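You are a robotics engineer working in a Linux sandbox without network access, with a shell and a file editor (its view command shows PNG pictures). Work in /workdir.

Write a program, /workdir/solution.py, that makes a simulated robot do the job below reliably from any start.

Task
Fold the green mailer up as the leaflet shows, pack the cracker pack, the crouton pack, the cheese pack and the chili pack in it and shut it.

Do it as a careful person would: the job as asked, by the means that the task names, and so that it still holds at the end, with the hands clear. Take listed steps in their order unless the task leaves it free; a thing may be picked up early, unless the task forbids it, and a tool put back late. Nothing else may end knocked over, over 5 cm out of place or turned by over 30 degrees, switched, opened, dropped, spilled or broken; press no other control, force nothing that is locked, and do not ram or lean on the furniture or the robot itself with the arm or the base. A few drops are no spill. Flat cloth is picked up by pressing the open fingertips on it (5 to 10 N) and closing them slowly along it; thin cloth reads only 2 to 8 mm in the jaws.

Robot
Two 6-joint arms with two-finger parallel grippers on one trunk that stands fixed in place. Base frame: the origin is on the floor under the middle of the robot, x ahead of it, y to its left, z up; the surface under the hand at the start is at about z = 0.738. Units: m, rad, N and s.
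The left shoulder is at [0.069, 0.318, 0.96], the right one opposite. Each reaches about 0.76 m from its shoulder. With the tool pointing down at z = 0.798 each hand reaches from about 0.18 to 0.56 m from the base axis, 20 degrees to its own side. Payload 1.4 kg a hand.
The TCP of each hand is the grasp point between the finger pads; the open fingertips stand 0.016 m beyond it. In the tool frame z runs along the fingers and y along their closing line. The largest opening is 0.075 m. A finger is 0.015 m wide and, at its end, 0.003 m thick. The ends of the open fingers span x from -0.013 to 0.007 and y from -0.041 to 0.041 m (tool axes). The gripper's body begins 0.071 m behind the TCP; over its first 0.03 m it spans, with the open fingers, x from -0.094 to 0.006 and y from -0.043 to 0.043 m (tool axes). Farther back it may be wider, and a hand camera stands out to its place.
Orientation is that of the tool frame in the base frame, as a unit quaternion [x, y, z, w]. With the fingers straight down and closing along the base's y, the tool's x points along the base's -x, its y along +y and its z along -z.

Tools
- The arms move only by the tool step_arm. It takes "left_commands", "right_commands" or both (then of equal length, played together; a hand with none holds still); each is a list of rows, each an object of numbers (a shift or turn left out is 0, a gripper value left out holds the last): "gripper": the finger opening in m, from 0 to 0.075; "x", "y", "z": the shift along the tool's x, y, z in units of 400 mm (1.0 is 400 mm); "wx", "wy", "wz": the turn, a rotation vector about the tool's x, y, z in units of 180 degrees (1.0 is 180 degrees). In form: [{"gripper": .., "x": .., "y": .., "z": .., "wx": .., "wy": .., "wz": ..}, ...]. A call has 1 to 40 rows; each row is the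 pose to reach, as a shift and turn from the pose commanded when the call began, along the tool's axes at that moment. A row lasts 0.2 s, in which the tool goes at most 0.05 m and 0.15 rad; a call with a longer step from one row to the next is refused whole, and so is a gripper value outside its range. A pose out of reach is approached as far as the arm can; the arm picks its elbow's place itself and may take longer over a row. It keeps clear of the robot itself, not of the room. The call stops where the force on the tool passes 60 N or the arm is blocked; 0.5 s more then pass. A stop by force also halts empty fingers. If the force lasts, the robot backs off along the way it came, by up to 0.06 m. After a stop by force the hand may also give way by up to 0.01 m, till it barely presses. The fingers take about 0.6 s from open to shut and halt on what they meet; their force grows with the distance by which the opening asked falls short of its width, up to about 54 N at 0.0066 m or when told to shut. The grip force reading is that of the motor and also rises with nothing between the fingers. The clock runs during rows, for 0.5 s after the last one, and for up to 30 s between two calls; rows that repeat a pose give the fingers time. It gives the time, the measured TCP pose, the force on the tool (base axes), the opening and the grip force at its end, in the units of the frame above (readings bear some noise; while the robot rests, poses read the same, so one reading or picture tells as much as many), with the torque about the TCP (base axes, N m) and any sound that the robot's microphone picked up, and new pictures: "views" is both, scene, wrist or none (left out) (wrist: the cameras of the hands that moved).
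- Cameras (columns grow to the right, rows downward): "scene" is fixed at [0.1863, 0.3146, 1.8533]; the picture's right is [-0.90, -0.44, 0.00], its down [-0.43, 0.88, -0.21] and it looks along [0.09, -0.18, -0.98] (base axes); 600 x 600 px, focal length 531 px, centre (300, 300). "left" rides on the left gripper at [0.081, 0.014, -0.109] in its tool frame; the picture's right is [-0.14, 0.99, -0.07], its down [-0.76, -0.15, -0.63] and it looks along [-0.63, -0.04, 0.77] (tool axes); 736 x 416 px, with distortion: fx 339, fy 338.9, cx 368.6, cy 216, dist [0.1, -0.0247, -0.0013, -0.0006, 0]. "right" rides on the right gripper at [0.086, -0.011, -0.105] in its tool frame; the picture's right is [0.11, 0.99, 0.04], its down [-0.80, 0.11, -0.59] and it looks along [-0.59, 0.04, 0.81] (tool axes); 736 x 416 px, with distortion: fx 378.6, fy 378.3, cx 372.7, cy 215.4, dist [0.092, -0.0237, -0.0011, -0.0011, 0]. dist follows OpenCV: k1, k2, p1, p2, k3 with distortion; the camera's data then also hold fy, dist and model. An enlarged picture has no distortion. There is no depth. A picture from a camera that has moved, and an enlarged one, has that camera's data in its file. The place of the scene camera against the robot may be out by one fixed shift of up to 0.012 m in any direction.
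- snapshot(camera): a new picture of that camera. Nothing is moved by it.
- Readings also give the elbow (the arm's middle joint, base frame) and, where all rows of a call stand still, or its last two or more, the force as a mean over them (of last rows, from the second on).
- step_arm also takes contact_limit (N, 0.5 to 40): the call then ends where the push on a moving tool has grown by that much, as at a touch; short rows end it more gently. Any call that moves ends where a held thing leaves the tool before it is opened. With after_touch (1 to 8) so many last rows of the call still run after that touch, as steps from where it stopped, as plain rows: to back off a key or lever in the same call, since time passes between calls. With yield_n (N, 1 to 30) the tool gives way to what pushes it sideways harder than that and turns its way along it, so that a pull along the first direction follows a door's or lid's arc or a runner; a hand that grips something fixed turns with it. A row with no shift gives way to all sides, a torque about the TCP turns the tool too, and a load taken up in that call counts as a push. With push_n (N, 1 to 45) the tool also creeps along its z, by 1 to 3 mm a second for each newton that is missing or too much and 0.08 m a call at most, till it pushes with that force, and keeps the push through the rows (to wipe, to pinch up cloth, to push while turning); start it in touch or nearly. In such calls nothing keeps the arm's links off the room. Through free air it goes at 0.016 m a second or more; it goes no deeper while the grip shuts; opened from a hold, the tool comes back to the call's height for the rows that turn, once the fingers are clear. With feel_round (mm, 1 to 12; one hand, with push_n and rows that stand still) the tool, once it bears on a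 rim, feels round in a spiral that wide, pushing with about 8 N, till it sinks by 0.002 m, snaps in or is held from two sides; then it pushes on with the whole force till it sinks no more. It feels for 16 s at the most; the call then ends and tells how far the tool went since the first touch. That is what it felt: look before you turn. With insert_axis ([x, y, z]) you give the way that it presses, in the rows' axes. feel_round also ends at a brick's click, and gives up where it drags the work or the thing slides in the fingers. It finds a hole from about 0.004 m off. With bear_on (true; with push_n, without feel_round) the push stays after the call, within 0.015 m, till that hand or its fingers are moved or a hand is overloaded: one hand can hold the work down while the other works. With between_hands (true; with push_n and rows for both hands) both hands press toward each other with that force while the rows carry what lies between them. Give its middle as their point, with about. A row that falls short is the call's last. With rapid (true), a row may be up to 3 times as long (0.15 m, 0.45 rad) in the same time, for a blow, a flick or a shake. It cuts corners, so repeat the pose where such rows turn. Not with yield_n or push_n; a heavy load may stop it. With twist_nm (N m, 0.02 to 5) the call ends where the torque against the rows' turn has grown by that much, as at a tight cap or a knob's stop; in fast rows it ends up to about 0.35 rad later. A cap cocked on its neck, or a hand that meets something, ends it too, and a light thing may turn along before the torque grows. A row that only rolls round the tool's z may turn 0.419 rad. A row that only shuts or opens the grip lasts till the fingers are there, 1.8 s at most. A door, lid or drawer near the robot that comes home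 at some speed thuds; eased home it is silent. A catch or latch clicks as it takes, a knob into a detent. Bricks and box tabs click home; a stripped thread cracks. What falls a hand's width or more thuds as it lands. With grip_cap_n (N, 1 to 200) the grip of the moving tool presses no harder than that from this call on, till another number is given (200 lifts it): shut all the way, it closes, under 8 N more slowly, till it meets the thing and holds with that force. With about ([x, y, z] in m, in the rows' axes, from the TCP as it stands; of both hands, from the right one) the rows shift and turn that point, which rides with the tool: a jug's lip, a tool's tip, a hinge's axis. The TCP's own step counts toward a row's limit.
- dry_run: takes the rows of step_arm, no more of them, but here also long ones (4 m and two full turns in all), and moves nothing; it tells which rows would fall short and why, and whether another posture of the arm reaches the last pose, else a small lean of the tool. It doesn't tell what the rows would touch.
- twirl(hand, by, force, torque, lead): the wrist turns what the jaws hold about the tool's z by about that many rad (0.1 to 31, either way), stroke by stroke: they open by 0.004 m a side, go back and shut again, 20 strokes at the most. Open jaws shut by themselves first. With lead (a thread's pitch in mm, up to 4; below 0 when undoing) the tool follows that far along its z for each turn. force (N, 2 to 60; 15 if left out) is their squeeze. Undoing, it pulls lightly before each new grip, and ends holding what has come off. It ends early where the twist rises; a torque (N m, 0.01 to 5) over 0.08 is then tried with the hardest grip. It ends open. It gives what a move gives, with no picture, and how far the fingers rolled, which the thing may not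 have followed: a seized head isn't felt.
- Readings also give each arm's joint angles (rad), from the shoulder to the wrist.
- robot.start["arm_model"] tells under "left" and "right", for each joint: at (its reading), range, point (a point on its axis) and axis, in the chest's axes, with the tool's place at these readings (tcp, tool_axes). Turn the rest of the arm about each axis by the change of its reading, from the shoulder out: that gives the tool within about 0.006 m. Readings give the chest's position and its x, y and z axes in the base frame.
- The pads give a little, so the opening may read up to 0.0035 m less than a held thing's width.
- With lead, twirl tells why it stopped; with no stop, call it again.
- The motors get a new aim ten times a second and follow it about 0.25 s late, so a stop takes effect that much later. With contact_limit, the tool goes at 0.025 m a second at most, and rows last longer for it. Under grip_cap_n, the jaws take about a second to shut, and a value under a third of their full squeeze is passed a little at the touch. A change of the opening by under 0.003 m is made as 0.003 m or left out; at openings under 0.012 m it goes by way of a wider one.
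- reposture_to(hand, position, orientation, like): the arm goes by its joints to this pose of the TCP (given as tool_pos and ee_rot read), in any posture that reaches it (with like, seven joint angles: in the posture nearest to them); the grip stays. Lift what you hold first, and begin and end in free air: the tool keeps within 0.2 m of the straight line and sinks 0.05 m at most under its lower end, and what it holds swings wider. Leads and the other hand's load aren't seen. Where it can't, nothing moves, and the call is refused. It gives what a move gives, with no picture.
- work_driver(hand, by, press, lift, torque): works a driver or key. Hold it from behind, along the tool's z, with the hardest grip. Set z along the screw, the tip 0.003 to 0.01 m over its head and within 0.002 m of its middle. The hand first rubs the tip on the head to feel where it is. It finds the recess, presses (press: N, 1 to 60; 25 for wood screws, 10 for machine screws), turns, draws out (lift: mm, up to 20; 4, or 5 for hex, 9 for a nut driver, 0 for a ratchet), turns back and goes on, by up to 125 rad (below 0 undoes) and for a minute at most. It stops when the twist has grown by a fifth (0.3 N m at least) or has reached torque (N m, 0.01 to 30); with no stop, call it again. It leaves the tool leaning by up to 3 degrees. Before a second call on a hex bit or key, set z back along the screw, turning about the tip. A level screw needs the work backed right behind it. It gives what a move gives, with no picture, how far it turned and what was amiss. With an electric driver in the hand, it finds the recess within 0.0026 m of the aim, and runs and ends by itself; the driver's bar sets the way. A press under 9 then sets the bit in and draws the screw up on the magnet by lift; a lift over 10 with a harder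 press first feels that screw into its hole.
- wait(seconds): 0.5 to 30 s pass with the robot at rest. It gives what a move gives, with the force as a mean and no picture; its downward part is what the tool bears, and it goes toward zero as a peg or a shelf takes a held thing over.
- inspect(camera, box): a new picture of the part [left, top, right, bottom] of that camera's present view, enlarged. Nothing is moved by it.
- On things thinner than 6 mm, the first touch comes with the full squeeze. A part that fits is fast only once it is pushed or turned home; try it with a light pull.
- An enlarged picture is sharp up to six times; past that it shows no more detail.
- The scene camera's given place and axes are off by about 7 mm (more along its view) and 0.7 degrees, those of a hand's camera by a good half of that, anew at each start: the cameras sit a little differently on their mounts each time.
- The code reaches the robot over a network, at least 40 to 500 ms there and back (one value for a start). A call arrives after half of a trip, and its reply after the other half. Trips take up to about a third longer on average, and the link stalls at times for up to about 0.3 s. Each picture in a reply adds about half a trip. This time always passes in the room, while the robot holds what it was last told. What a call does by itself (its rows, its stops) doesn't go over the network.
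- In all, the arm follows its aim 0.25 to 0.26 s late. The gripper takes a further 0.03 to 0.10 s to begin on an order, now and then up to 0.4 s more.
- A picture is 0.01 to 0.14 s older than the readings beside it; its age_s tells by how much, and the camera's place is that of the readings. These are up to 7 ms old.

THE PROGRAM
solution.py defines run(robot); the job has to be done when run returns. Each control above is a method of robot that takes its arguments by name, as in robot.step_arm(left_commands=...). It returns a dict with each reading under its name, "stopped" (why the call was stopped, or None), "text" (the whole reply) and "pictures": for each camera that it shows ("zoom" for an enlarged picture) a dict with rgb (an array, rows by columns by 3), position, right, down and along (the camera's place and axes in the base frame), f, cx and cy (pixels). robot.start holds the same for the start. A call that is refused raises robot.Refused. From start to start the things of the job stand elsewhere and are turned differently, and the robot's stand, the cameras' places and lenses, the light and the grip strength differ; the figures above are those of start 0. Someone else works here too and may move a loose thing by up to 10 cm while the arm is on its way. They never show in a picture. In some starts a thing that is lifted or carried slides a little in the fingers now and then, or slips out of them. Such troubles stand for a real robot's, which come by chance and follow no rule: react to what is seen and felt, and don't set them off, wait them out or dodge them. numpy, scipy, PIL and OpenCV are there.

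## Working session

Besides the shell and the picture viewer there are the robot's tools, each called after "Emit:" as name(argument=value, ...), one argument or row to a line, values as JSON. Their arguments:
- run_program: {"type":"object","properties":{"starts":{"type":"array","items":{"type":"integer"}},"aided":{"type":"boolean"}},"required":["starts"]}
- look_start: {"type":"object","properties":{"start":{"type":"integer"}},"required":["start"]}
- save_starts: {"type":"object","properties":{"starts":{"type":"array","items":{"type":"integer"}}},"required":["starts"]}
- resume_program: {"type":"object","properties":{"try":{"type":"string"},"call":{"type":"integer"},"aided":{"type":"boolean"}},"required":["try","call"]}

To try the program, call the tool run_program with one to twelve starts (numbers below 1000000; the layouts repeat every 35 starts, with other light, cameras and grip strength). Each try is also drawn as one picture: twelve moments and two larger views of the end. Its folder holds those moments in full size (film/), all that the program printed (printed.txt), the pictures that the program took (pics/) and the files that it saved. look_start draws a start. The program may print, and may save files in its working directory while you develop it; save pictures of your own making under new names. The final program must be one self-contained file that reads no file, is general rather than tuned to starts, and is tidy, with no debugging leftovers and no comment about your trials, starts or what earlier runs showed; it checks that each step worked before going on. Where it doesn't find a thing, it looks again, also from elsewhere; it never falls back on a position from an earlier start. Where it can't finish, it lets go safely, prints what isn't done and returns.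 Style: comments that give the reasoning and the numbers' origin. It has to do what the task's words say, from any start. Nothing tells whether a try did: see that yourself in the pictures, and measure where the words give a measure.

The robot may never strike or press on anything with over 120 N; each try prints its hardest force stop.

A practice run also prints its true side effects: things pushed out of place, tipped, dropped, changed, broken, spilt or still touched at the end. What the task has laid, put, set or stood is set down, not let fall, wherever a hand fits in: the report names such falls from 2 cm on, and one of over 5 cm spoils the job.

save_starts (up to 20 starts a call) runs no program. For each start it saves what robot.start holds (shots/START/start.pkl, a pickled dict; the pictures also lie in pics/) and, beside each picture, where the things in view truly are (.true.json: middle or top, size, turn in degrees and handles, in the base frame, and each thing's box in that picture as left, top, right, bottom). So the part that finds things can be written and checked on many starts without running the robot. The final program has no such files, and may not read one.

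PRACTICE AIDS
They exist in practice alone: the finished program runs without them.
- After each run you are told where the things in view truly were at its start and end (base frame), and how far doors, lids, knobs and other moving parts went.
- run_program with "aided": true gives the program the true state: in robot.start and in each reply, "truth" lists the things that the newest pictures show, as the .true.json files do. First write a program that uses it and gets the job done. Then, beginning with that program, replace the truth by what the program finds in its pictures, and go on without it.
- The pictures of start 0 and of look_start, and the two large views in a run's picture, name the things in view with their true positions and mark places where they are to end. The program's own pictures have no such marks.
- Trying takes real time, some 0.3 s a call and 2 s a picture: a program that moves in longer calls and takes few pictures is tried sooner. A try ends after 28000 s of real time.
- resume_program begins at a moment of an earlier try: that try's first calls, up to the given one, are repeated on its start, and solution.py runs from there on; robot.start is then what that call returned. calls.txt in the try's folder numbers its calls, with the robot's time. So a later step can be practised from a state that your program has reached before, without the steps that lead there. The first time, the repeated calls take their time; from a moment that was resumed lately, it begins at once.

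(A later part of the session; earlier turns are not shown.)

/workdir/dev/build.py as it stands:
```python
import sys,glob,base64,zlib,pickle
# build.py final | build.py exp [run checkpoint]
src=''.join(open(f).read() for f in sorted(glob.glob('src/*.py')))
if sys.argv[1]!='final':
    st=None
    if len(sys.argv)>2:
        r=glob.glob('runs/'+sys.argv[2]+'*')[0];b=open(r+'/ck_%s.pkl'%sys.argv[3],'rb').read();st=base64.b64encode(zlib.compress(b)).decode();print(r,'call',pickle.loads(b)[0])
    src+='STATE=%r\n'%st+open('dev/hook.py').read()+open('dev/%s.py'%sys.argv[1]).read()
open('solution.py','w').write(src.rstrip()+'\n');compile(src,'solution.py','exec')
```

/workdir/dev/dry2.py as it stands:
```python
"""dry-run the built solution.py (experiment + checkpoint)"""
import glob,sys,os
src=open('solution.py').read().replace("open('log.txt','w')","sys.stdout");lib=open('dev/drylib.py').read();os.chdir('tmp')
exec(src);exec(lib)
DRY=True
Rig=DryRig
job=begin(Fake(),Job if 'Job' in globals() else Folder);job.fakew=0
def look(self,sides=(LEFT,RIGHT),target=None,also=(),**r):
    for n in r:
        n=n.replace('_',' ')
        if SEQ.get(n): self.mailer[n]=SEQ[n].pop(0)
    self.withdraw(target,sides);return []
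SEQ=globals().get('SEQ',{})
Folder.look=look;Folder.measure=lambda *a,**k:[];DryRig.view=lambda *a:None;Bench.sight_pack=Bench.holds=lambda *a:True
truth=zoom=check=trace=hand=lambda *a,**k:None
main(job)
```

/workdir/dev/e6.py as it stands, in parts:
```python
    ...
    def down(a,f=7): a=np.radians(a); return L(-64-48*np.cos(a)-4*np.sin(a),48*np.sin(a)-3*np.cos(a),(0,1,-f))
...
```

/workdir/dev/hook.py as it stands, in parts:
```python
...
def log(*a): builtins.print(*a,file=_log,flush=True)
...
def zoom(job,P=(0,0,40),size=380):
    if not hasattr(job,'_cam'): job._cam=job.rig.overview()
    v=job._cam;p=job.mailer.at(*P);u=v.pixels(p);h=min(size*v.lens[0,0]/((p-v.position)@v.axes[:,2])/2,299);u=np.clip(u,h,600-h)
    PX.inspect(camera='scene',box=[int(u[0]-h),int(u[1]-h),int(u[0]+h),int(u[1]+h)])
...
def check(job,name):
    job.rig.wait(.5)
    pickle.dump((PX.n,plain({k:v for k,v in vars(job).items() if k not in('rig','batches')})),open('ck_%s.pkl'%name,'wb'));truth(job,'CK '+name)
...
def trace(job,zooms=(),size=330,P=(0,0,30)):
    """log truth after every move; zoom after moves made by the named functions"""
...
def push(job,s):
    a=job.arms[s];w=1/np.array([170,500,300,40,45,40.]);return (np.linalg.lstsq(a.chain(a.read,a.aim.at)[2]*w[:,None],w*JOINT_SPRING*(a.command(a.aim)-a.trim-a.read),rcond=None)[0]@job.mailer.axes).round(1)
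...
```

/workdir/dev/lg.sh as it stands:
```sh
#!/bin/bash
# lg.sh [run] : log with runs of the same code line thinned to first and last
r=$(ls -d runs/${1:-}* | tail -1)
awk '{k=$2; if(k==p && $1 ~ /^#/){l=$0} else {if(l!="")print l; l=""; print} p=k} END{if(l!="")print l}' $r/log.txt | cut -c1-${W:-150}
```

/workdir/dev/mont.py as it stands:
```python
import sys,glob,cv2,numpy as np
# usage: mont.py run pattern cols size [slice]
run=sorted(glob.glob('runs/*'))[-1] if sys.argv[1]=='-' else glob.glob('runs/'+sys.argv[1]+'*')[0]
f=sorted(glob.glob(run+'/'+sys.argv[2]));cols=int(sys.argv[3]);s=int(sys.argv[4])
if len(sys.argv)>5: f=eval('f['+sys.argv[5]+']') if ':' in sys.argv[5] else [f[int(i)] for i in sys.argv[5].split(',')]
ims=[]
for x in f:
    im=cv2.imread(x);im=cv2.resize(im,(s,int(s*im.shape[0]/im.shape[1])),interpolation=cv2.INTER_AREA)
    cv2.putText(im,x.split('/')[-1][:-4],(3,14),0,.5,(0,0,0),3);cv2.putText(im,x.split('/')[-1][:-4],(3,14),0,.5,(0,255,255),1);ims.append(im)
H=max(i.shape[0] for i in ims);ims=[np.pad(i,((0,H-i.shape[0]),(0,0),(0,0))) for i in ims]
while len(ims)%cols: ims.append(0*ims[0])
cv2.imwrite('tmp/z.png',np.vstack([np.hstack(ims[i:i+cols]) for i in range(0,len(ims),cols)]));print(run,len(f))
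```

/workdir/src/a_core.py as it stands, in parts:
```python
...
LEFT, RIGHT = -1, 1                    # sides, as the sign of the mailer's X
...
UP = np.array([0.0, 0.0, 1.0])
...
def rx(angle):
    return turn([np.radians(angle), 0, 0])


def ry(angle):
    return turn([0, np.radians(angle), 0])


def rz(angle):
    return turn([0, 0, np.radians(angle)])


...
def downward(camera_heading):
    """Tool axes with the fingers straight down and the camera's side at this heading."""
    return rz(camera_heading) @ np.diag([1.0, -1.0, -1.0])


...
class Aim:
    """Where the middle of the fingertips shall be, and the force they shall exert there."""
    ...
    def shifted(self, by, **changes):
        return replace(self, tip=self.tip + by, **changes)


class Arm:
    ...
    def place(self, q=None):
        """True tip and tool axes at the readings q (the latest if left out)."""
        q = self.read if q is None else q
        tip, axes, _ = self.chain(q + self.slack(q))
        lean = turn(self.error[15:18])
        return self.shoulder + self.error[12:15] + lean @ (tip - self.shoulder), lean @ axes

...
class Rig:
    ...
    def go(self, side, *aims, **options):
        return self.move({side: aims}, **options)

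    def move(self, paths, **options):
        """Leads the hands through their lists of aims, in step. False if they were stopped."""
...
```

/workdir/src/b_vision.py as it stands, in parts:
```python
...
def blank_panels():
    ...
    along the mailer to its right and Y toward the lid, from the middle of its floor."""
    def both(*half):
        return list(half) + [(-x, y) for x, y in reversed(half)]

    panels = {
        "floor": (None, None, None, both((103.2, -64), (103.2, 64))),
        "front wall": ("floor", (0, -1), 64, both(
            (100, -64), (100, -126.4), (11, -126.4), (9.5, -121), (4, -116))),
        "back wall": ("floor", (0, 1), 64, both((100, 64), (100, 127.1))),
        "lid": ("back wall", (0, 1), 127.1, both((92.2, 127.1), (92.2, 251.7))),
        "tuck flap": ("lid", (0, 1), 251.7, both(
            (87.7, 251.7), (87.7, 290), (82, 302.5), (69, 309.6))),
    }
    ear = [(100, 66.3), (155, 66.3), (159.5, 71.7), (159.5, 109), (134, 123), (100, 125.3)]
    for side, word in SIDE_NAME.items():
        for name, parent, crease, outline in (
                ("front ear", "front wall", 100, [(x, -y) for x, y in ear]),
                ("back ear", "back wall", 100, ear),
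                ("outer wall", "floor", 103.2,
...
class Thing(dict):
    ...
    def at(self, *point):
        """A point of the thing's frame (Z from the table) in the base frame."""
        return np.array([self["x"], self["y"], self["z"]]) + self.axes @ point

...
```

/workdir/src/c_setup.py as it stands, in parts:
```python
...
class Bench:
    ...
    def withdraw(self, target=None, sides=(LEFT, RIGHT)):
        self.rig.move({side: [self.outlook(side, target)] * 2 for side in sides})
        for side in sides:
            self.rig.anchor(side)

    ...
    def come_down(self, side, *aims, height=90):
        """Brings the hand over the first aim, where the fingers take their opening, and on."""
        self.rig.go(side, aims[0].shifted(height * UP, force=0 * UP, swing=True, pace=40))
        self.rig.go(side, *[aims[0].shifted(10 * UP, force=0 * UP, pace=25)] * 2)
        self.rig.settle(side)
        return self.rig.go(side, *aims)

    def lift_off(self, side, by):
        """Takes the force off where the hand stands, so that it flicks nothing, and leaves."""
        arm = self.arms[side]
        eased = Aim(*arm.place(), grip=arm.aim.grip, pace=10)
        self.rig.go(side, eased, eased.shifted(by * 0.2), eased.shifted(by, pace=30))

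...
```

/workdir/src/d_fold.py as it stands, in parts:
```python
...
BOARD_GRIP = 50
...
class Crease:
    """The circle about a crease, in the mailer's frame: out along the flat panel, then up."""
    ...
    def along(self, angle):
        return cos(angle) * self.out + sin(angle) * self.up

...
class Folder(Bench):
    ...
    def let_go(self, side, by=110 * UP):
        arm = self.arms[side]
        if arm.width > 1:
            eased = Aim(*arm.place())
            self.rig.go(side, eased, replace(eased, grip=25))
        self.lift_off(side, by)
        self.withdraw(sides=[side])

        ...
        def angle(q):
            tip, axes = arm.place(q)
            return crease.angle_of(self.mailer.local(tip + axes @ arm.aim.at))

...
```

```bash
cd /workdir && W=135 dev/lg.sh | sed -E 's/ (bw|fw|[lr](be|fe|iw|ow|wt))=[0-9?\/]*//g'; python3 dev/mont.py - 'pics/*zoom.png' 6 260
```

```text
   sight True [-559.8   68.2] -37 79.1 49.5
   P 412  che[-525  162    6] -86 t0 chi[324  93   6] 86 t0 cro[-558   56    6] -36 t0
   sight True [-525.   176.9] -81 62.7 35.4
   P 414  che[-525  162    6] -86 t0 chi[324  93   6] 86 t0 cro[-558   56    6] -36 t0
   sight True [402.6  17. ] 77 77.3 50.1
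   P 416  che[-525  162    6] -86 t0 chi[324  93   6] 86 t0 cra[399  19   6] 77 t0 cro[-558   56    6] -36 t0
   sight True [325.6  92. ] 86 51.9 38.0
   P 418  che[-525  162    6] -86 t0 chi[324  93   6] 86 t0 cra[399  19   6] 77 t0 cro[-558   56    6] -36 t0
LOOK 0.3s #421 t=829 est(400.4 -2.3 -90.0) d(-1.4 0.3 -3.1 1.0) tilt0 l=?/2
 #422 pick:7 l tip[-519 41 79] off[1 -1 1] w75 F[-0.3 0.4 -1. ] d(-0 -1 1)
   sight True [-557.1   70. ] -36 76.2 48.9
   P 423  che[-524  165    6] -86 t0 chi[325  94   6] 86 t0 cra[400  20   6] 77 t0? cro[-557   60    6] -36 t0
 #424 pick:20 l tip[-557 71 8] off[0 1 2] w75 F[-0.3 0.5 -1.6] d(-0 -1 1)
 #425 pick:22 l tip[-557 71 5] off[0 1 0] w46 F[-0.2 0.1 -0.5] d(-0 -1 1)
 #426 pick:24 l tip[-556 69 30] off[1 -1 -6] w46 F[0.2 -0.4 1.6] d(-0 -1 1)
 #427 stow:8 l tip[-41 -1 94] off[-1 -1 -1] w46 F[-0.4 -0.6 1.4] d(-0 -1 1)
LOOK 0.2s #429 t=847 est(400.8 -0.6 -89.6) d(-1.8 -1.4 -3.1 0.6) tilt0 l=-1/2 
 #430 stow:11 l tip[-44 21 44] off[-1 -2 0] w46 F[0. 0.1 0.1] d(1 -2 1)
 #432 set_down:3 l tip[-45 26 13] off[-2 -3 -3] w46 F[0.2 0.4 -1.8] d(1 -2 1)
 #434 set_down:4 l tip[-44 30 15] off[-1 1 -1] w58 F[-0.1 -0.5 -1.1] d(2 -3 1)
 #436 set_down:5 l tip[-43 31 38] off[0 2 -3] w58 F[-0.5 -0.9 1.8] d(2 -3 1)
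 #438 stow:14 l tip[-189 4 97] off[1 4 2] w58 F[0.3 0.3 -1.4] d(2 -3 1)
LOOK 0.3s #441 t=860 est(400.3 -3.3 -90.1) d(-2.3 0.3 -3.1 1.1) tilt0 l=?/2
 #442 pick:7 r tip[391 -31 78] off[0 -1 1] w75 F[-0.1 -0.1 0.5] d(-0 -2 1)
   sight True [400.1  17.2] 77 75.0 48.9
   P 443  che[-525  165    6] -86 t0 chi[324  94   6] 86 t0 cra[399  20   6] 77 t0 cro[-50  27   9] 1 t0
 #444 pick:20 r tip[401 17 8] off[1 0 2] w75 F[0. 0.4 -1.2] d(-0 -2 1)
 #445 pick:22 r tip[401 17 6] off[1 0 1] w47 F[-0.1 0. -0.1] d(-0 -2 1)
 #446 pick:24 r tip[400 13 33] off[0 -4 -3] w47 F[-0.5 -0.7 3. ] d(-0 -2 1)
 #447 stow:8 r tip[41 -2 95] off[1 -2 0] w47 F[0. -0.2 0.2] d(-0 -2 1)
LOOK 0.3s #449 t=876 est(400.3 -5.2 -89.5) d(-2.3 2.2 -3.1 0.5) tilt0 l=-1/2
 #450 stow:11 r tip[44 22 43] off[1 -2 -1] w47 F[0.2 -0.2 0.7] d(-2 -2 1)
 #452 set_down:3 r tip[44 27 16] off[1 -3 0] w47 F[-0.9 1.7 -4.3] d(-3 -1 1)
 #454 set_down:4 r tip[44 26 15] off[1 -3 -1] w58 F[-0.7 1.4 -3.8] d(-3 -1 1)
 #456 set_down:5 r tip[43 30 39] off[0 1 -2] w58 F[-0.1 -0.1 -0.1] d(-3 -1 1)
 #458 stow:14 r tip[188 3 95] off[-2 3 0] w58 F[0.2 -0.8 0.7] d(-3 -1 1)
LOOK 0.3s #461 t=888 est(401.7 -3.1 -89.9) d(-2.7 1.1 -3.1 0.9) tilt0 l=?/2
 #462 pick:7 l tip[-533 147 99] off[2 -2 1] w75 F[-0.2 0. 0.5] d(-1 -3 1)
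   sight True [-519.2  174.9] -87 59.7 40.8
   P 463  che[-525  165    6] -86 t0 chi[324  92   6] 86 t0 cra[45 27  9] 1 t0 cro[-51  25   9] 1 t0
 #464 draw_near:7 l tip[-484 155 19] off[-8 8 7] w0 F[1.6 -0.7 -3.3] d(-1 -3 1)
 #466 pick:7 l tip[-532 149 103] off[0 -1 2] w75 F[0.2 -0. 0.1] d(-1 -3 1)
   sight True [-466.2  150.7] 83 59.4 42.0
   P 467  che[-471  141    6] 84 t0 chi[324  92   6] 86 t0 cra[45 27  9] 1 t0 cro[-51  25   9] 1 t0
 #468 pick:7 l tip[-418 144 76] off[-1 -1 -2] w75 F[0.1 -0.1 0.7] d(-1 -3 1)
   sight True [-471.6  150.1] 83 60.3 41.7
   P 469  che[-471  141    6] 84 t0 chi[324  92   6] 86 t0 cra[45 27  9] 1 t0 cro[-51  25   9] 1 t0
 #470 pick:20 l tip[-471 151 7] off[1 1 1] w75 F[-0.1 -0. -0.2] d(-1 -3 1)
 #471 pick:22 l tip[-471 150 5] off[0 0 0] w60 F[-0. -0.1 0.3] d(-1 -3 1)
 #472 pick:24 l tip[-471 148 29] off[1 -2 -6] w60 F[0.2 -0.3 1.9] d(-1 -3 1)
 #473 stow:8 l tip[-41 -25 94] off[-1 0 -1] w60 F[-0.3 -0.3 1.4] d(-1 -3 1)
LOOK 0.2s #475 t=918 est(401.4 -3.6 -89.9) d(-2.4 1.6 -3.1 0.9) tilt0 l=-1/2 l
 #476 stow:11 l tip[-37 -31 37] off[0 0 1] w60 F[-0.1 0.1 -0. ] d(-2 -2 1)
 #477 set_down:3 l tip[-39 -30 7] off[-2 -5 -1] w60 F[-0.2 0.2 -0.6] d(-2 -2 1) r
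 #479 set_down:4 l tip[-40 -30 7] off[-3 -5 -1] w72 F[-0.1 0.2 -0.8] d(-2 -2 1) r
 #481 set_down:5 l tip[-37 -26 30] off[0 -1 -3] w72 F[-0.1 0. 0.6] d(-2 -2 1) rwt
 #483 stow:14 l tip[-191 -25 94] off[-1 0 -1] w72 F[0.2 0.2 -0.6] d(-2 -2 1)
LOOK 0.2s #486 t=930 est(401.4 -3.2 -90.4) d(-2.4 1.2 -3.1 1.4) tilt0 l=?/2
 #487 pick:7 r tip[372 90 79] off[-3 -1 1] w74 F[0.3 -0.1 1.1] d(-1 -2 1)
   sight True [324.8  92.4] 85 52.1 36.1
   P 488  che[-40 -37   9] 0 t0 chi[323  95   6] 86 t0 cra[45 28  9] 1 t0 cro[-51  25   9] 1 t0
 #489 pick:20 r tip[326 93 8] off[1 0 2] w74 F[-0.2 -0.2 0.3] d(-1 -2 1)
 #490 pick:22 r tip[326 92 5] off[1 0 0] w50 F[-0. -0.2 0.5] d(-1 -2 1)
 #491 pick:24 r tip[325 91 33] off[0 -1 -3] w50 F[0.1 -0.4 1.6] d(-1 -2 1)
 #492 stow:8 r tip[42 -26 95] off[2 -1 0] w50 F[0. -0.2 0.9] d(-1 -2 1)
LOOK 0.2s #494 t=945 est(401.0 -2.6 -89.9) d(-2.0 0.6 -3.1 0.9) tilt0 l=-1/2
 #495 stow:11 r tip[37 -30 38] off[0 1 2] w50 F[-0.1 0.2 -0.5] d(-1 -2 1)
 #497 set_down:3 r tip[39 -30 8] off[2 -5 0] w50 F[-0.1 0.5 -2.3] d(-1 -2 1)
 #499 set_down:4 r tip[38 -30 8] off[1 -5 0] w62 F[-0.1 0.6 -2.5] d(-1 -2 1)
 #501 set_down:5 r tip[38 -27 28] off[1 -2 -5] w62 F[0.3 -0.5 1.9] d(-1 -2 1) rwt
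 #503 stow:14 r tip[189 -25 92] off[-1 0 -3] w62 F[0.1 -0.5 1.2] d(-1 -2 1)
LOOK 0.3s #506 t=958 est(402.0 -2.8 -89.6) d(-3.0 0.8 -3.1 0.6) tilt0 l=?/2
   P 506  che[-40 -36   9] -0 t0 chi[ 37 -31   9] 1 t0 cra[45 27  9] 1 t0 cro[-51  25   9] 1 t0
CK packed #507 t=960 est(402.0 -2.8 -89.6) d(-3.0 0.8 -3.1 0.6) tilt0 l=?/2
real 157 cpu 5
runs/054_start8 12
```

```bash
cd /workdir; python3 dev/mont.py - 'pics/*zoom.png' 4 340 0,4,7,11
```

```text
runs/054_start8 4
```

View /workdir/tmp/z.png

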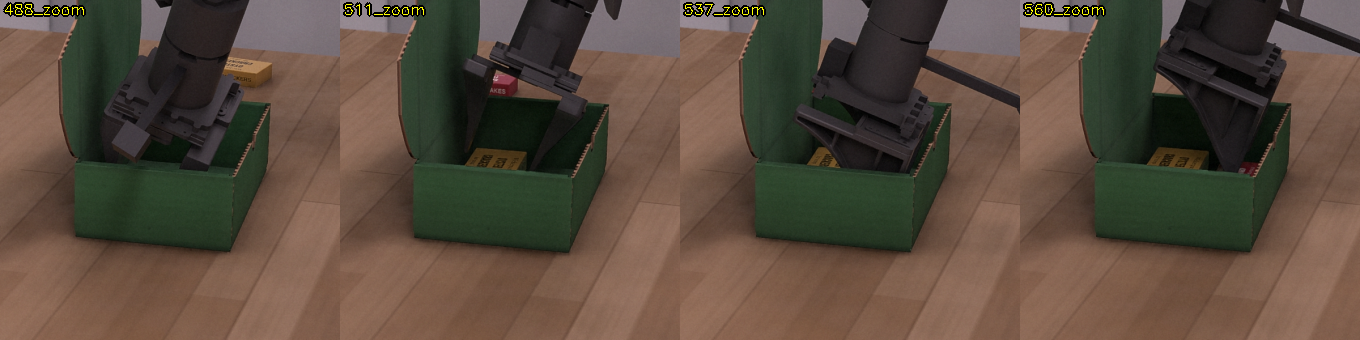

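```bash
cd /workdir
sed -i '/^class Job(Packer):/,$d' src/e_pack.py
cat > src/f_shut.py <<'E'
# ---------------------------------------------------------------- shutting

RIM = 66.0                             # the height of the tray's walls
HINGE = Crease((0, 64, 64.6), UP, 184, np.array([0.0, -1.0, 0.0]))


def flap_crease(lid):
    """The tuck flap's crease with the lid at this angle."""
    return Crease(HINGE.at(lid, 124.6), HINGE.along(lid), 175, HINGE.along(lid + 90))


class Closer(Packer):
    """Shuts the lid with its wings and its tuck flap inside."""

    def wings_in(self):
        """Both hands fold the wings by their corners, and by them bring the lid half down."""
        def aim(side, wing, lid, press=0, **more):
            # The hand stands 38 degrees off the crease, which its sloping side must not cross.
            folded = rx(lid) @ rz(-side * wing)
            tip = HINGE.centre + (92.2 * side, 0, 0) + folded @ (21 * side, 0, 90)
            return self.mailer.aim(tip, folded @ ry(38 * side) @ downward(90 * side - 90), -press * UP, pace=8, **more)

        lid = self.mailer["lid"] + self.mailer["back wall"] - 90
        for side in self.arms:
            self.come_down(side, aim(side, 0, lid, grip=36), height=50)
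        self.rig.move({side: [aim(side, 0, lid)] * 2 for side in self.arms}, grip_cap_n=BOARD_GRIP)
        self.mailer.update(x=SHUT_X, y=0, yaw=-90)
        self.rig.move({side: [aim(side, wing, 0, 0.5) for wing in np.linspace(0, 94, 9)] for side in self.arms})
        self.mailer.update({"left lid wing": 90, "right lid wing": 90})
        self.rig.move({side: [aim(side, 94, lid, 2.5) for lid in np.linspace(0, 25, 4)] for side in self.arms})
        self.rig.move({side: [aim(side, 92, lid, 2.5) for lid in np.linspace(25, 50, 4)] for side in self.arms})
        self.mailer["lid"] = 50

    def leave_wing(self, side):
        arm = self.arms[side]
        eased = Aim(*arm.place(), pace=8)
        self.rig.go(side, eased, replace(eased, grip=12))
        self.rig.go(side, *[eased.shifted(self.mailer.axes @ by, grip=12) for by in ((0, -35, 0), (60 * side, -35, 0), (90 * side, -20, 50))])
        self.withdraw(sides=[side])

    def hold_rim(self, side):
        aim = self.mailer.aim((102 * side, 0, RIM), ry(40 * side) @ downward(-90), grip=8, pace=10)
        self.come_down(side, *[replace(aim, force=-f * UP) for f in (0, 3, 25)], height=60)

    def break_flap(self, side):
        lid = self.mailer["lid"]

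        def aim(angle, **more):
            return self.mailer.aim(flap_crease(lid).at(angle, 30) + (20 * side, 0, 0), rx(lid + angle) @ ry(45 * side) @ downward(90 * side - 90), pace=8, **more)

        def before(angle):
            return aim(angle, grip=45).shifted(45 * self.mailer.axes @ flap_crease(lid).along(angle), pace=15)

        rest = self.mailer["tuck flap"]
        self.rig.go(side, replace(before(rest), swing=True, pace=40), before(rest), aim(rest, grip=45))
        self.rig.go(side, aim(rest), aim(rest), grip_cap_n=BOARD_GRIP)
        self.rig.go(side, *map(aim, np.linspace(rest, 72, 7)))
        self.rig.go(side, aim(55), aim(38), aim(38, grip=30))
        self.mailer["tuck flap"] = 35
        self.rig.go(side, before(38), before(38).shifted(self.mailer.axes @ (60 * side, 0, 50)))

    def tuck_in(self, side):
        def aim(lid, flap, clear, share=1.0):
            crease = flap_crease(lid)
            front = crease.at(flap, 42, 1.5)
            tilt = lid - 53 + clear
            axes = rx(tilt) @ ry(15 * side) @ downward(90 * side - 90)
            force = share * crease.push(flap, 42, rest) + (clear == 0) * 6 * HINGE.along(lid + 90)
            return self.mailer.aim(front + rx(tilt) @ (-30 * side, 33, 0), axes, force, grip=66, pace=6)

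        lid, rest = self.mailer["lid"], self.mailer["tuck flap"]
        self.come_down(side, aim(lid, rest - 10, 10), height=40)
        self.rig.go(side, *[aim(a, b, 10) for a, b in np.linspace((lid, rest), (52, 114), 8)])
        self.rig.go(side, *[aim(a, 114, 0) for a in (52, 58)])
        self.rig.go(side, *[aim(a, 114, 0) for a in (62, 66, 69, 69)])
        self.lift_off(side, 70 * UP)

    def press_lid(self, side):
        def aim(lid, press):
            return self.mailer.aim(HINGE.at(lid, 108, 1.5), ry(20 * side) @ downward(-90), -press * UP, pace=6)

        lid = self.mailer["lid"]
        self.come_down(side, aim(lid, 0), *[aim(a, 5) for a in np.linspace(lid, 90, 4)], aim(90, 10), aim(90, 10), height=50)
        self.lift_off(side, 70 * UP)

SHUT_X = 440

class Job(Closer):
    pass
E
cat > dev/h2.py <<'E'
SEQ={'lid':[42,44,66,90],'tuck flap':[0,35,100]}
def main(job):
    trace(job,('wings_in','break_flap','tuck_in','press_lid','hold_rim'),340,(0,0,90))
    job.wings_in();check(job,'w')
    job.leave_wing(RIGHT);job.look([RIGHT],lid=(20,70));job.hold_rim(RIGHT);job.leave_wing(LEFT)
    job.look([LEFT],lid=(10,70),tuck_flap=(-10,10));check(job,'h')
    job.break_flap(LEFT);job.look([LEFT],lid=(10,70),tuck_flap=(0,80));check(job,'b')
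    job.tuck_in(LEFT);job.look([LEFT],lid=(30,90),tuck_flap=(30,110))
    job.press_lid(LEFT);job.let_go(RIGHT);job.look(lid=(30,95),tuck_flap=(30,110));zoom(job)
E
python3 dev/build.py h2 054 packed; python3 dev/dry2.py | cut -c1-220
```

```text
runs/054_start8 call 507
   wings_in   l finger~left lid wing 4@0; r finger~right lid wing 2@0
   wings_in   r finger~tuck flap 4@8; r finger~right lid wing 2@0; l finger~left lid wing 4@0; l finger~tuck flap 1@8
   wings_in   l finger~tuck flap 1@0; r finger~tuck flap 4@0; l finger~left lid wing 2@1; r finger~right lid wing 6@1
   wings_in MARGIN -0.11 ('r', 3, 3)  l wrist~chest -2@3; r wrist~chest -6@3; l cam~table -5@3; r cam~table -3@3
   leave_wing MARGIN -0.16 ('r', 0, 3)  r cam~table -3@0; r wrist~chest -6@0
   leave_wing MARGIN -0.47 ('r', 1, 3)  r cam~table -28@1; r wrist~chest -11@1; r arm~chest 7@1
   withdraw   r finger~tuck flap 1@0; r tip~right lid wing 3@0; r tip~tuck flap 8@0
   come_down   r tip~tuck flap 11@0; r tip~right lid wing 1@0
   leave_wing MARGIN -0.10 ('l', 0, 3)  l finger~left lid wing 6@0; l cam~table -5@0; l wrist~chest -2@0
   leave_wing MARGIN -0.41 ('l', 1, 3)  l finger~left wall top 9@0; l cam~table -34@1; l wrist~chest -12@1; l finger~front wall 9@0; l arm~chest 5@1
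   withdraw   l tip~left lid wing 7@0; l finger~tuck flap 1@0
   break_flap   l tip~tuck flap 2@0; l finger~tuck flap 11@2
   break_flap   l finger~tuck flap 1@0
   break_flap MARGIN -0.90 ('l', 6, 3)  l finger~tuck flap 1@0; l wrist~chest -23@5; l finger~front wall 8@4; l arm~chest -11@5; l finger~table -87@6; l rail~table -94@6; l wrist~table -65@6; l cam~table -31@6
   break_flap MARGIN -0.60 ('l', 0, 3)  l finger~table -63@0; l rail~table -70@0; l cam~table -10@0; l wrist~table -42@0; l wrist~chest -19@0; l arm~chest -12@0; l finger~front wall 8@1
   break_flap MARGIN -0.11 ('l', 0, 3)  l finger~tuck flap 1@0; l wrist~chest 11@0
   tuck_in   l finger~tuck flap 7@6
   tuck_in   l finger~tuck flap 1@1
   tuck_in   l finger~tuck flap 0@0
   lift_off   l finger~tuck flap 0@0
```

```bash
cd /workdir && python3 - <<'E'
s=open('src/f_shut.py').read()
s=s.replace('ry(38 * side)','ry(39 * side)').replace('np.linspace(25, 50, 4)','np.linspace(25, 43, 4)').replace('self.mailer["lid"] = 50','self.mailer["lid"] = 43').replace('SHUT_X = 440','SHUT_X = 500')
s=s.replace('((0, -35, 0), (60 * side, -35, 0), (90 * side, -20, 50))','((0, -32, 10), (50 * side, -32, 15), (110 * side, -20, 70))')
open('src/f_shut.py','w').write(s)
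E
cat > dev/h2.py <<'E'
SEQ={'lid':[42,38,66,90],'tuck flap':[30,30,100]}
def main(job):
    trace(job,('wings_in','break_flap','tuck_in','press_lid','hold_rim'),340,(0,0,100))
    job.hold_rim(RIGHT);job.break_flap(LEFT);job.let_go(RIGHT);job.look(also=('lid',),tuck_flap=(0,60));check(job,'b')
    job.wings_in();check(job,'w')
    job.leave_wing(RIGHT);job.look([RIGHT],lid=(20,70));job.hold_rim(RIGHT);job.leave_wing(LEFT)
    job.look([LEFT],lid=(10,70),tuck_flap=(0,50));zoom(job);check(job,'h')
    if not DRY and PX.T['green mailer left lid wing']['now']<80: return
    job.tuck_in(LEFT);job.look([LEFT],lid=(30,90),tuck_flap=(30,110))
    job.press_lid(LEFT);job.let_go(RIGHT);job.look(lid=(30,95),tuck_flap=(30,110));zoom(job)
E
python3 dev/build.py h2 054 packed; python3 dev/dry2.py | cut -c1-220
```

```text
runs/054_start8 call 507
   come_down   r finger~right lid wing 1@0
   come_down   r finger~right lid wing 1@0; r rail~right lid wing 1@0; r wrist~right lid wing 6@0
   break_flap   l finger~tuck flap 1@0
   break_flap   l finger~tuck flap 9@0
   let_go   r finger~right lid wing 0@1; r rail~right lid wing 1@0; r wrist~right lid wing 6@0
   lift_off   r finger~right lid wing 0@0; r rail~right lid wing 1@0; r wrist~right lid wing 6@0
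   wings_in   l finger~left lid wing 4@0; r finger~right lid wing 2@0
   wings_in MARGIN -0.10 ('l', 0, 2)  r finger~right lid wing 0@0; l finger~left lid wing 1@0; r finger~tuck flap 0@4; l finger~tuck flap 0@8; l rail~tuck flap 10@8
   wings_in   l finger~tuck flap 1@0; l rail~tuck flap 10@0; r finger~tuck flap 1@0; l finger~left lid wing 3@1; r finger~right lid wing 11@2
   leave_wing   r finger~tuck flap 1@0
   come_down   r tip~tuck flap 7@0; r tip~right lid wing 1@0
   leave_wing   l finger~left lid wing 1@0; l finger~tuck flap 1@1
   leave_wing   l finger~tuck flap 1@0
   come_down MARGIN -0.22 ('l', 0, 3)  l tip~lid 1@0; l finger~tuck flap 9@0
   come_down MARGIN -0.17 ('l', 0, 3)  l finger~lid 3@0
   settle MARGIN -0.17 ('l', 0, 3)  l finger~lid 3@0
   come_down MARGIN -0.16 ('l', 0, 3)  l finger~lid 1@0
   tuck_in MARGIN -0.15 ('l', 0, 3)  l finger~lid 0@1; l finger~tuck flap 0@1; l rail~tuck flap 1@7; l cam~tuck flap 2@7
   tuck_in MARGIN -0.08 ('l', 0, 2)  l finger~lid 0@0; l rail~tuck flap 0@0; l cam~tuck flap 1@0; l wrist~tuck flap 1@0
   tuck_in   l finger~lid 0@0; l rail~tuck flap 0@2; l cam~tuck flap 0@0; l wrist~tuck flap 1@0
   lift_off   l finger~lid 0@0; l rail~tuck flap 0@0; l cam~tuck flap 0@0; l wrist~tuck flap 1@1; l finger~tuck flap 0@1
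   come_down MARGIN 0.03 ('l', 0, 3)  
   come_down   l finger~tuck flap 0@4; l finger~lid 0@3
   lift_off   l finger~lid 1@0
   let_go   r finger~right lid wing 9@1
   lift_off   r finger~right lid wing 9@0
```

```bash
cd /workdir && python3 - <<'E'
s=open('src/f_shut.py').read()
a=s.index('    def wings_in');b=s.index('    def leave_wing')
s=s[:a]+'''    def wing_aim(self, side, wing, lid, press=0, **more):
        # The hand stands 39 degrees off the crease, which its sloping side must not cross.
        folded = rx(lid) @ rz(-side * wing)
        tip = HINGE.centre + (92.2 * side, 0, 0) + folded @ (21 * side, 0, 90)
        return self.mailer.aim(tip, folded @ ry(39 * side) @ downward(90 * side - 90), -press * UP, pace=8, **more)

    def take_wing(self, side):
        aim = self.wing_aim(side, 0, self.mailer["lid"] + self.mailer["back wall"] - 90)
        self.come_down(side, replace(aim, grip=36), height=50)
        self.rig.go(side, aim, aim, grip_cap_n=BOARD_GRIP)

    def wings_in(self):
        """Both hands fold the wings by their corners, and by them bring the lid half down."""
        self.rig.move({side: [self.wing_aim(side, wing, 0, 0.5) for wing in np.linspace(0, 94, 9)] for side in self.arms})
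        self.mailer.update({"left lid wing": 90, "right lid wing": 90}, x=SHUT_X, y=0, yaw=-90)
        self.rig.move({side: [self.wing_aim(side, 94, lid, 2.5 * (lid > 0)) for lid in np.linspace(0, 25, 4)] for side in self.arms})
        self.rig.move({side: [self.wing_aim(side, 92, lid, 2.5) for lid in np.linspace(25, 43, 4)] for side in self.arms})
        self.mailer["lid"] = 43

'''+s[b:]
s=s.replace('ry(15 * side) @ downward(90 * side - 90)','ry(30 * side) @ downward(90 * side - 90)').replace('(-30 * side, 33, 0)','(-10 * side, 33, 0)').replace('SHUT_X = 500','SHUT_X = 460')
s=s.replace('tilt = lid - 53 + clear','tilt = max(lid, 50) - 53 + clear')
open('src/f_shut.py','w').write(s)
s=open('dev/h2.py').read()
s=s.replace("job.hold_rim(RIGHT);job.break_flap(LEFT);job.let_go(RIGHT);job.look(also=('lid',),tuck_flap=(0,60));check(job,'b')","job.mailer.update({'lid':0,'back wall':89.5,'front wall':89.5});job.look();job.take_wing(RIGHT);job.break_flap(LEFT);job.look([LEFT],also=('lid',),tuck_flap=(0,60));job.take_wing(LEFT);check(job,'b')")
open('dev/h2.py','w').write(s)
E
python3 dev/build.py h2 054 packed; python3 dev/dry2.py | cut -c1-220
```

```text
runs/054_start8 call 507
   take_wing   r finger~right lid wing 3@0
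   break_flap   l finger~tuck flap 2@0
   break_flap   l finger~tuck flap 1@1
   break_flap   l finger~tuck flap 11@2
   take_wing   l finger~left lid wing 4@0
   wings_in  ARMS 27@8 qc l finger~left lid wing 4@0; r finger~right lid wing 2@0; r finger~tuck flap 0@7; l finger~tuck flap 0@7; l rail~tuck flap 10@8
   wings_in  ARMS 28@0 qc l finger~tuck flap 1@0; r finger~tuck flap 1@0; l rail~tuck flap 10@0; l finger~left lid wing 2@1; r finger~right lid wing 10@2
   leave_wing   r finger~tuck flap 1@0
   come_down   r tip~tuck flap 8@0; r tip~right lid wing 1@0
   leave_wing   l finger~tuck flap 1@0; l rail~tuck flap 12@0
   leave_wing   l finger~tuck flap 1@0
   tuck_in   l finger~tuck flap 0@2; l rail~tuck flap 1@6; l finger~lid 0@6; l cam~tuck flap 12@7
   tuck_in   l finger~tuck flap 0@0; l rail~tuck flap 0@0; l finger~lid 0@0; l cam~tuck flap 1@1; l wrist~tuck flap 11@1
   tuck_in   l finger~lid 0@0; l rail~tuck flap 1@0; l cam~tuck flap 1@0; l wrist~tuck flap 1@0
   lift_off   l finger~lid 0@0; l rail~tuck flap 1@0; l cam~tuck flap 1@0; l wrist~tuck flap 1@0; l finger~tuck flap 1@2
   come_down   l finger~lid 0@4; l finger~tuck flap 0@4
   lift_off   l finger~tuck flap 0@0; l finger~lid 1@1
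   let_go   r finger~right lid wing 9@1
   lift_off   r finger~right lid wing 9@0
```

```bash
cd /workdir && python3 - <<'E'
s=open('src/f_shut.py').read()
s=s.replace('''        self.come_down(side, *[replace(aim, force=-f * UP) for f in (0, 3, 25)], height=60)''','''        self.rig.go(side, aim.shifted(aim.axes @ (0, 0, -70), swing=True, pace=40))
        self.come_down(side, *[replace(aim, force=-f * UP) for f in (0, 3, 25)], height=12)''')
open('src/f_shut.py','w').write(s)
E
cat > dev/lg.sh <<'E'
#!/bin/bash
# lg.sh [run] : log with runs of the same code line thinned to first and last; T=1 hides the tray's creases
r=$(ls -d runs/${1:-}* | tail -1)
awk '{k=$2; if(k==p && $1 ~ /^#/){l=$0} else {if(l!="")print l; l=""; print} p=k} END{if(l!="")print l}' $r/log.txt | (if [ -n "$T" ]; then sed -E 's/ (bw|fw|[lr](be|fe|iw|ow|wt))=[-0-9?\/]*//g'; else cat; fi) | cut -c1-${W:-150}
E
python3 dev/build.py h2 054 packed
```

```text
runs/054_start8 call 507
```

Emit:
resume_program(
  try="054_start8",
  call=507,
  aided=true,
)

```text
start 8: the program ran to its end; ended at 1043 s after 55 calls; force stops 0; side effects: the hand isn't clear of tb box; picture: runs/055_start8/film.png
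truly, at the start (base frame, m): green mailer middle [0.374, 0.178, 0.75], turned -50.0 degrees; cracker pack middle [0.361, -0.101, 0.757], turned 89.0 degrees; green mailer inside top [0.377, 0.18, 0.751], turned -50.0 degrees; crouton pack middle [0.461, 0.555, 0.757], turned -126.0 degrees; cheese pack middle [0.566, 0.522, 0.757], turned -176.0 degrees; chili pack middle [0.421, -0.282, 0.757], turned 89.0 degrees; green mailer left outer wall middle [0.287, 0.281, 0.75], turned to 0.0 degrees (shut 90.0, open 0.0); green mailer left wall top middle [0.265, 0.308, 0.75], turned to 0.0 degrees (shut 90.0, open 0.0); green mailer left front ear middle [0.219, 0.216, 0.75], turned to -0.0 degrees (shut 90.0, open 0.0); green mailer left inner wall middle [0.243, 0.334, 0.75], turned to 0.0 degrees (shut 90.0, open 0.0); green mailer left back ear middle [0.363, 0.337, 0.75], turned to 0.0 degrees (shut 90.0, open 0.0); green mailer front wall middle [0.301, 0.116, 0.75], turned to 0.0 degrees (shut 90.0, open 0.0); green mailer right front ear middle [0.384, 0.019, 0.75], turned to -0.0 degrees (shut 90.0, open 0.0); green mailer back wall middle [0.447, 0.239, 0.75], turned to -0.0 degrees (shut 90.0, open 0.0); green mailer left lid wing middle [0.446, 0.389, 0.75], turned to 0.0 degrees (shut 90.0, open 0.0); green mailer right outer wall middle [0.461, 0.074, 0.75], turned to 0.0 degrees (shut 90.0, open 0.0)
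truly, at the end (base frame, m): green mailer middle [0.463, 0.028, 0.75], turned -56.0 degrees; cracker pack middle [0.515, -0.003, 0.76], turned 121.0 degrees; green mailer inside top [0.466, 0.031, 0.751], turned -56.0 degrees; crouton pack middle [0.468, 0.082, 0.76], turned 120.0 degrees; cheese pack middle [0.411, 0.039, 0.76], turned 124.0 degrees; chili pack middle [0.458, -0.023, 0.76], turned 124.0 degrees; green mailer right front ear middle [0.49, -0.074, 0.78], turned to 89.6 degrees (shut 90.0, open 0.0); green mailer right outer wall middle [0.521, -0.057, 0.782], turned to 89.6 degrees (shut 90.0, open 0.0); green mailer right inner wall middle [0.517, -0.051, 0.782], turned to 89.2 degrees (shut 90.0, open 0.0); green mailer right wall top middle [0.519, -0.054, 0.813], turned to 90.1 degrees (shut 90.0, open 0.0); green mailer right back ear middle [0.548, -0.035, 0.78], turned to 89.6 degrees (shut 90.0, open 0.0); green mailer front wall middle [0.41, -0.008, 0.781], turned to 89.5 degrees (shut 90.0, open 0.0); green mailer right lid wing middle [0.546, -0.044, 0.869], turned to 50.2 degrees (shut 90.0, open 0.0); green mailer back wall middle [0.516, 0.064, 0.781], turned to 90.9 degrees (shut 90.0, open 0.0); green mailer left lid wing middle [0.426, 0.136, 0.87], turned to 42.7 degrees (shut 90.0, open 0.0); green mailer lid middle [0.501, 0.054, 0.873], turned to 15.2 degrees (shut 90.0, open 0.0)
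truly, parts that move: green mailer left outer wall turns from 90 (shut) to 0 (open) degrees: 0 at the start, 0 to 89.6 on the way, 89.6 at the end; green mailer left wall top turns from 90 (shut) to 0 (open) degrees: 0 at the start, 0 to 95.6 on the way, 94.9 at the end; green mailer left front ear turns from 90 (shut) to 0 (open) degrees: -0 at the start, -0 to -0 on the way, -0 at the end; green mailer left inner wall turns from 90 (shut) to 0 (open) degrees: 0 at the start, 0 to 87.9 on the way, 84.4 at the end; green mailer left back ear turns from 90 (shut) to 0 (open) degrees: 0 at the start, 0 to 0 on the way, 0 at the end; green mailer front wall turns from 90 (shut) to 0 (open) degrees: 0 at the start, 0 to 89.5 on the way, 89.5 at the end; green mailer right front ear turns from 90 (shut) to 0 (open) degrees: -0 at the start, -0 to 90.6 on the way, 89.6 at the end; green mailer back wall turns from 90 (shut) to 0 (open) degrees: -0 at the start, -0 to 91.2 on the way, 90.9 at the end
```

```bash
cd /workdir && T=1 W=135 dev/lg.sh; python3 dev/mont.py - 'pics/*zoom.png' 7 230
```

```text
LOOK 0.2s #510 t=960 est(401.8 -2.7 -90.2) d(-2.8 0.7 -3.1 1.2) tilt0 
 #515 take_wing:2 r tip[112 65 156] off[-1 0 1] w36 F[0.1 -0. -0.3] d(-1 -3 1)
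 #516 take_wing:3 r tip[113 65 155] off[0 0 1] w2 F[-0.2 0.2 -0.3] d(-1 -3 1)
 #517 break_flap:10 l tip[-21 64 218] off[-1 0 -2] w45 F[0.3 0.1 -0.1] d(-1 -3 1)
 #519 break_flap:11 l tip[-21 64 218] off[-1 0 -1] w2 F[0.1 -0. -0. ] d(-2 -3 1) rlw=1
 #521 break_flap:12 l tip[-21 36 197] off[-1 0 -1] w2 F[-0.6 -1.2 0.9] d(-2 -1 1) tf=71
 #523 break_flap:13 l tip[-21 45 212] off[-1 -1 -1] w30 F[-0.8 -1. 0.9] d(-2 -2 1) rlw=1 tf=34
 #525 break_flap:15 l tip[-79 18 296] off[1 0 -3] w45 F[-1.3 -1.7 1.7] d(-2 -2 1) rlw=1 tf=34
LOOK 0.3s #528 t=986 est(402.7 -6.1 -89.7) d(-2.7 5.1 -3.1 0.7) tilt0 tf=34/37 rlw=1/0 
 #532 take_wing:2 l tip[-114 65 154] off[0 0 0] w36 F[-0.1 -0.1 0.3] d(-5 -3 1) tf=34
 #533 take_wing:3 l tip[-113 65 153] off[0 0 -1] w2 F[-0.5 -0.3 0.9] d(-5 -3 -0) tf=34
CK b #534 t=994 est(402.7 -6.1 -89.7) d(-2.7 5.1 -3.1 -0.3) tilt0 tf=34/37 
 #535 wings_in:2 l tip[-87 48 160] off[3 5 5] w10 F[-5.7 -5.3 9.8] d(2 -9 4) TILT3 llw=77 l=-4 rlw=88 tf=24
 #537 wings_in:4 l tip[-88 17 142] off[2 10 5] w10 F[-13.1 -39.8 27.9] d(1 6 4) llw=81 l=18 rlw=88 tf=24
 #539 wings_in:5 l tip[-91 -3 137] off[0 9 21] w11 F[-7.1 -21.6 -1.2] d(-4 21 3) TILT9 llw=84 l=31 rlw=87 tf=23
CK w #541 t=1005 est(460.0 0.0 -90.0) d(21.0 4.0 -3.1 3.0) tilt9 l=31/43 tf=23/37 llw=84/90 rlw=87/90 
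 #542 leave_wing:3 r tip[89 4 135] off[0 3 2] w12 F[0.6 -3.5 1. ] d(-6 36 15) TILT10 llw=84 l=31 rlw=84 tf=24
 #543 leave_wing:4 r tip[196 -18 202] off[-4 2 -1] w12 F[0.5 -1.2 0.3] d(-9 39 17) TILT10 llw=84 l=32 rlw=84 tf=25
LOOK 0.3s #546 t=1017 est(505.1 20.2 -71.6) d(-5.1 -10.2 -3.1 -0.4) tilt10 l=32/35 tf=25/37 llw=84/90 rlw=84/90 
   > LIMIT 547 right 0 [  9.2  77.9  13.9  95.9 -38.6 -15.7] go
 #547 hold_rim:2 r tip[140 -41 78] off[-7 -41 -41] w8 F[2.5 -6.4 7.4] d(7 -7 -0) TILT10 llw=84 rlw=84
   > LIMIT 549 right 0 [ 13.7  81.7  13.9  88.4 -39.2 -10. ] go
   > LIMIT 550 right 0 [ 13.7  81.9  13.9  88.2 -39.2  -9.9] go
   > LIMIT 551 right 0 [ 15.1  83.3  12.5  89.6 -40.3  -9.4] go
   > LIMIT 552 right 0 [ 15.1  83.3  12.5  89.6 -40.6  -9.2] go
   > LIMIT 553 right 0 [ 15.1  83.3  12.5  89.6 -40.6  -9.2] go
   > LIMIT 554 right 0 [ 15.1  84.3  12.5  88.6 -40.6  -9.2] go
 #554 hold_rim:3 r tip[114 -63 0] off[12 -63 -66] w7 F[1.8 0.7 -12.6] d(2 -5 1) TILT10 llw=84 l=32
 #556 leave_wing:3 l tip[-93 -26 137] off[-8 1 0] w12 F[0.9 -0.1 -0.2] d(-4 -16 7) llw=80 l=20
 #557 leave_wing:4 l tip[-195 -48 206] off[1 -1 -1] w12 F[0.9 2.8 -1.9] d(-21 -38 16) llw=43 rlw=50 tf=26
LOOK 0.4s #560 t=1041 est(469.2 23.8 -54.4) d(-6.2 4.2 -3.1 -1.6) tilt0 l=15/10 llw=43/90 rlw=50/90 
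CK h #562 t=1043 est(469.2 23.8 -54.4) d(-6.2 4.2 -3.1 -1.6) tilt0 l=15/10 llw=43/90 rlw=50/90 
real 170 cpu 3
runs/055_start8 11
```

View /workdir/tmp/z.png

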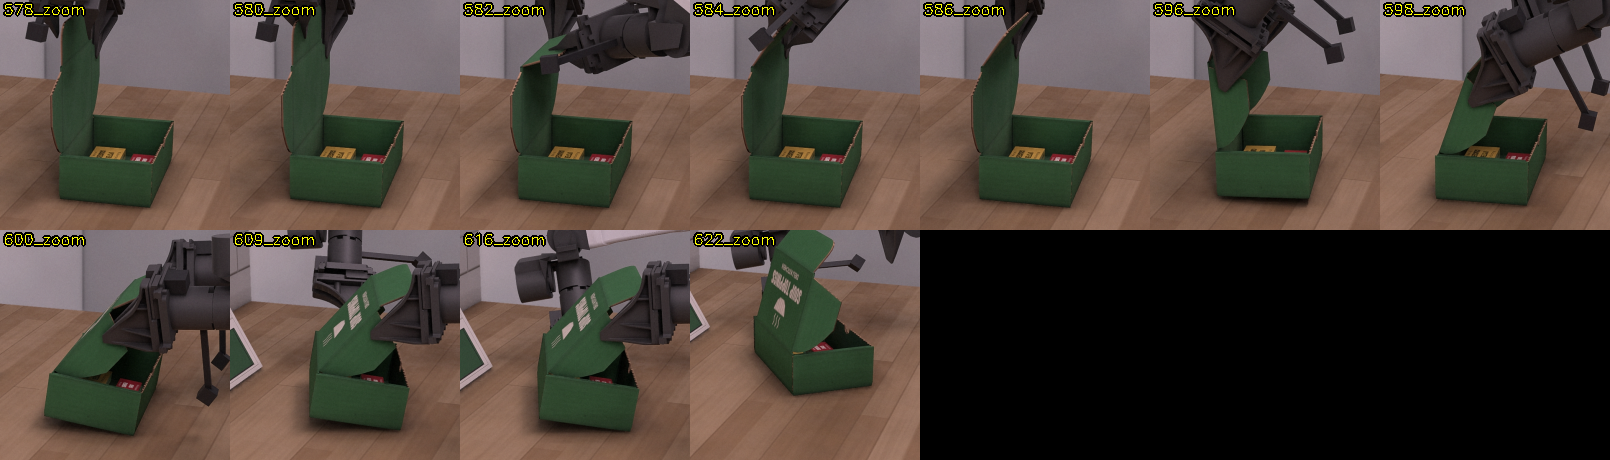

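```bash
cd /workdir && python3 dev/mont.py - 'pics/*zoom.png' 3 520 5,6,7; grep -n "^53[3-9]" runs/055*/calls.txt | cut -c1-200 | head
```

```text
runs/055_start8 3
533:533 992.7 s step_arm
534:534 993.8 s wait
535:535 997.8 s step_arm
536:536 997.9 s inspect
537:537 1001.8 s step_arm
538:538 1001.9 s inspect
539:539 1004.0 s step_arm
```

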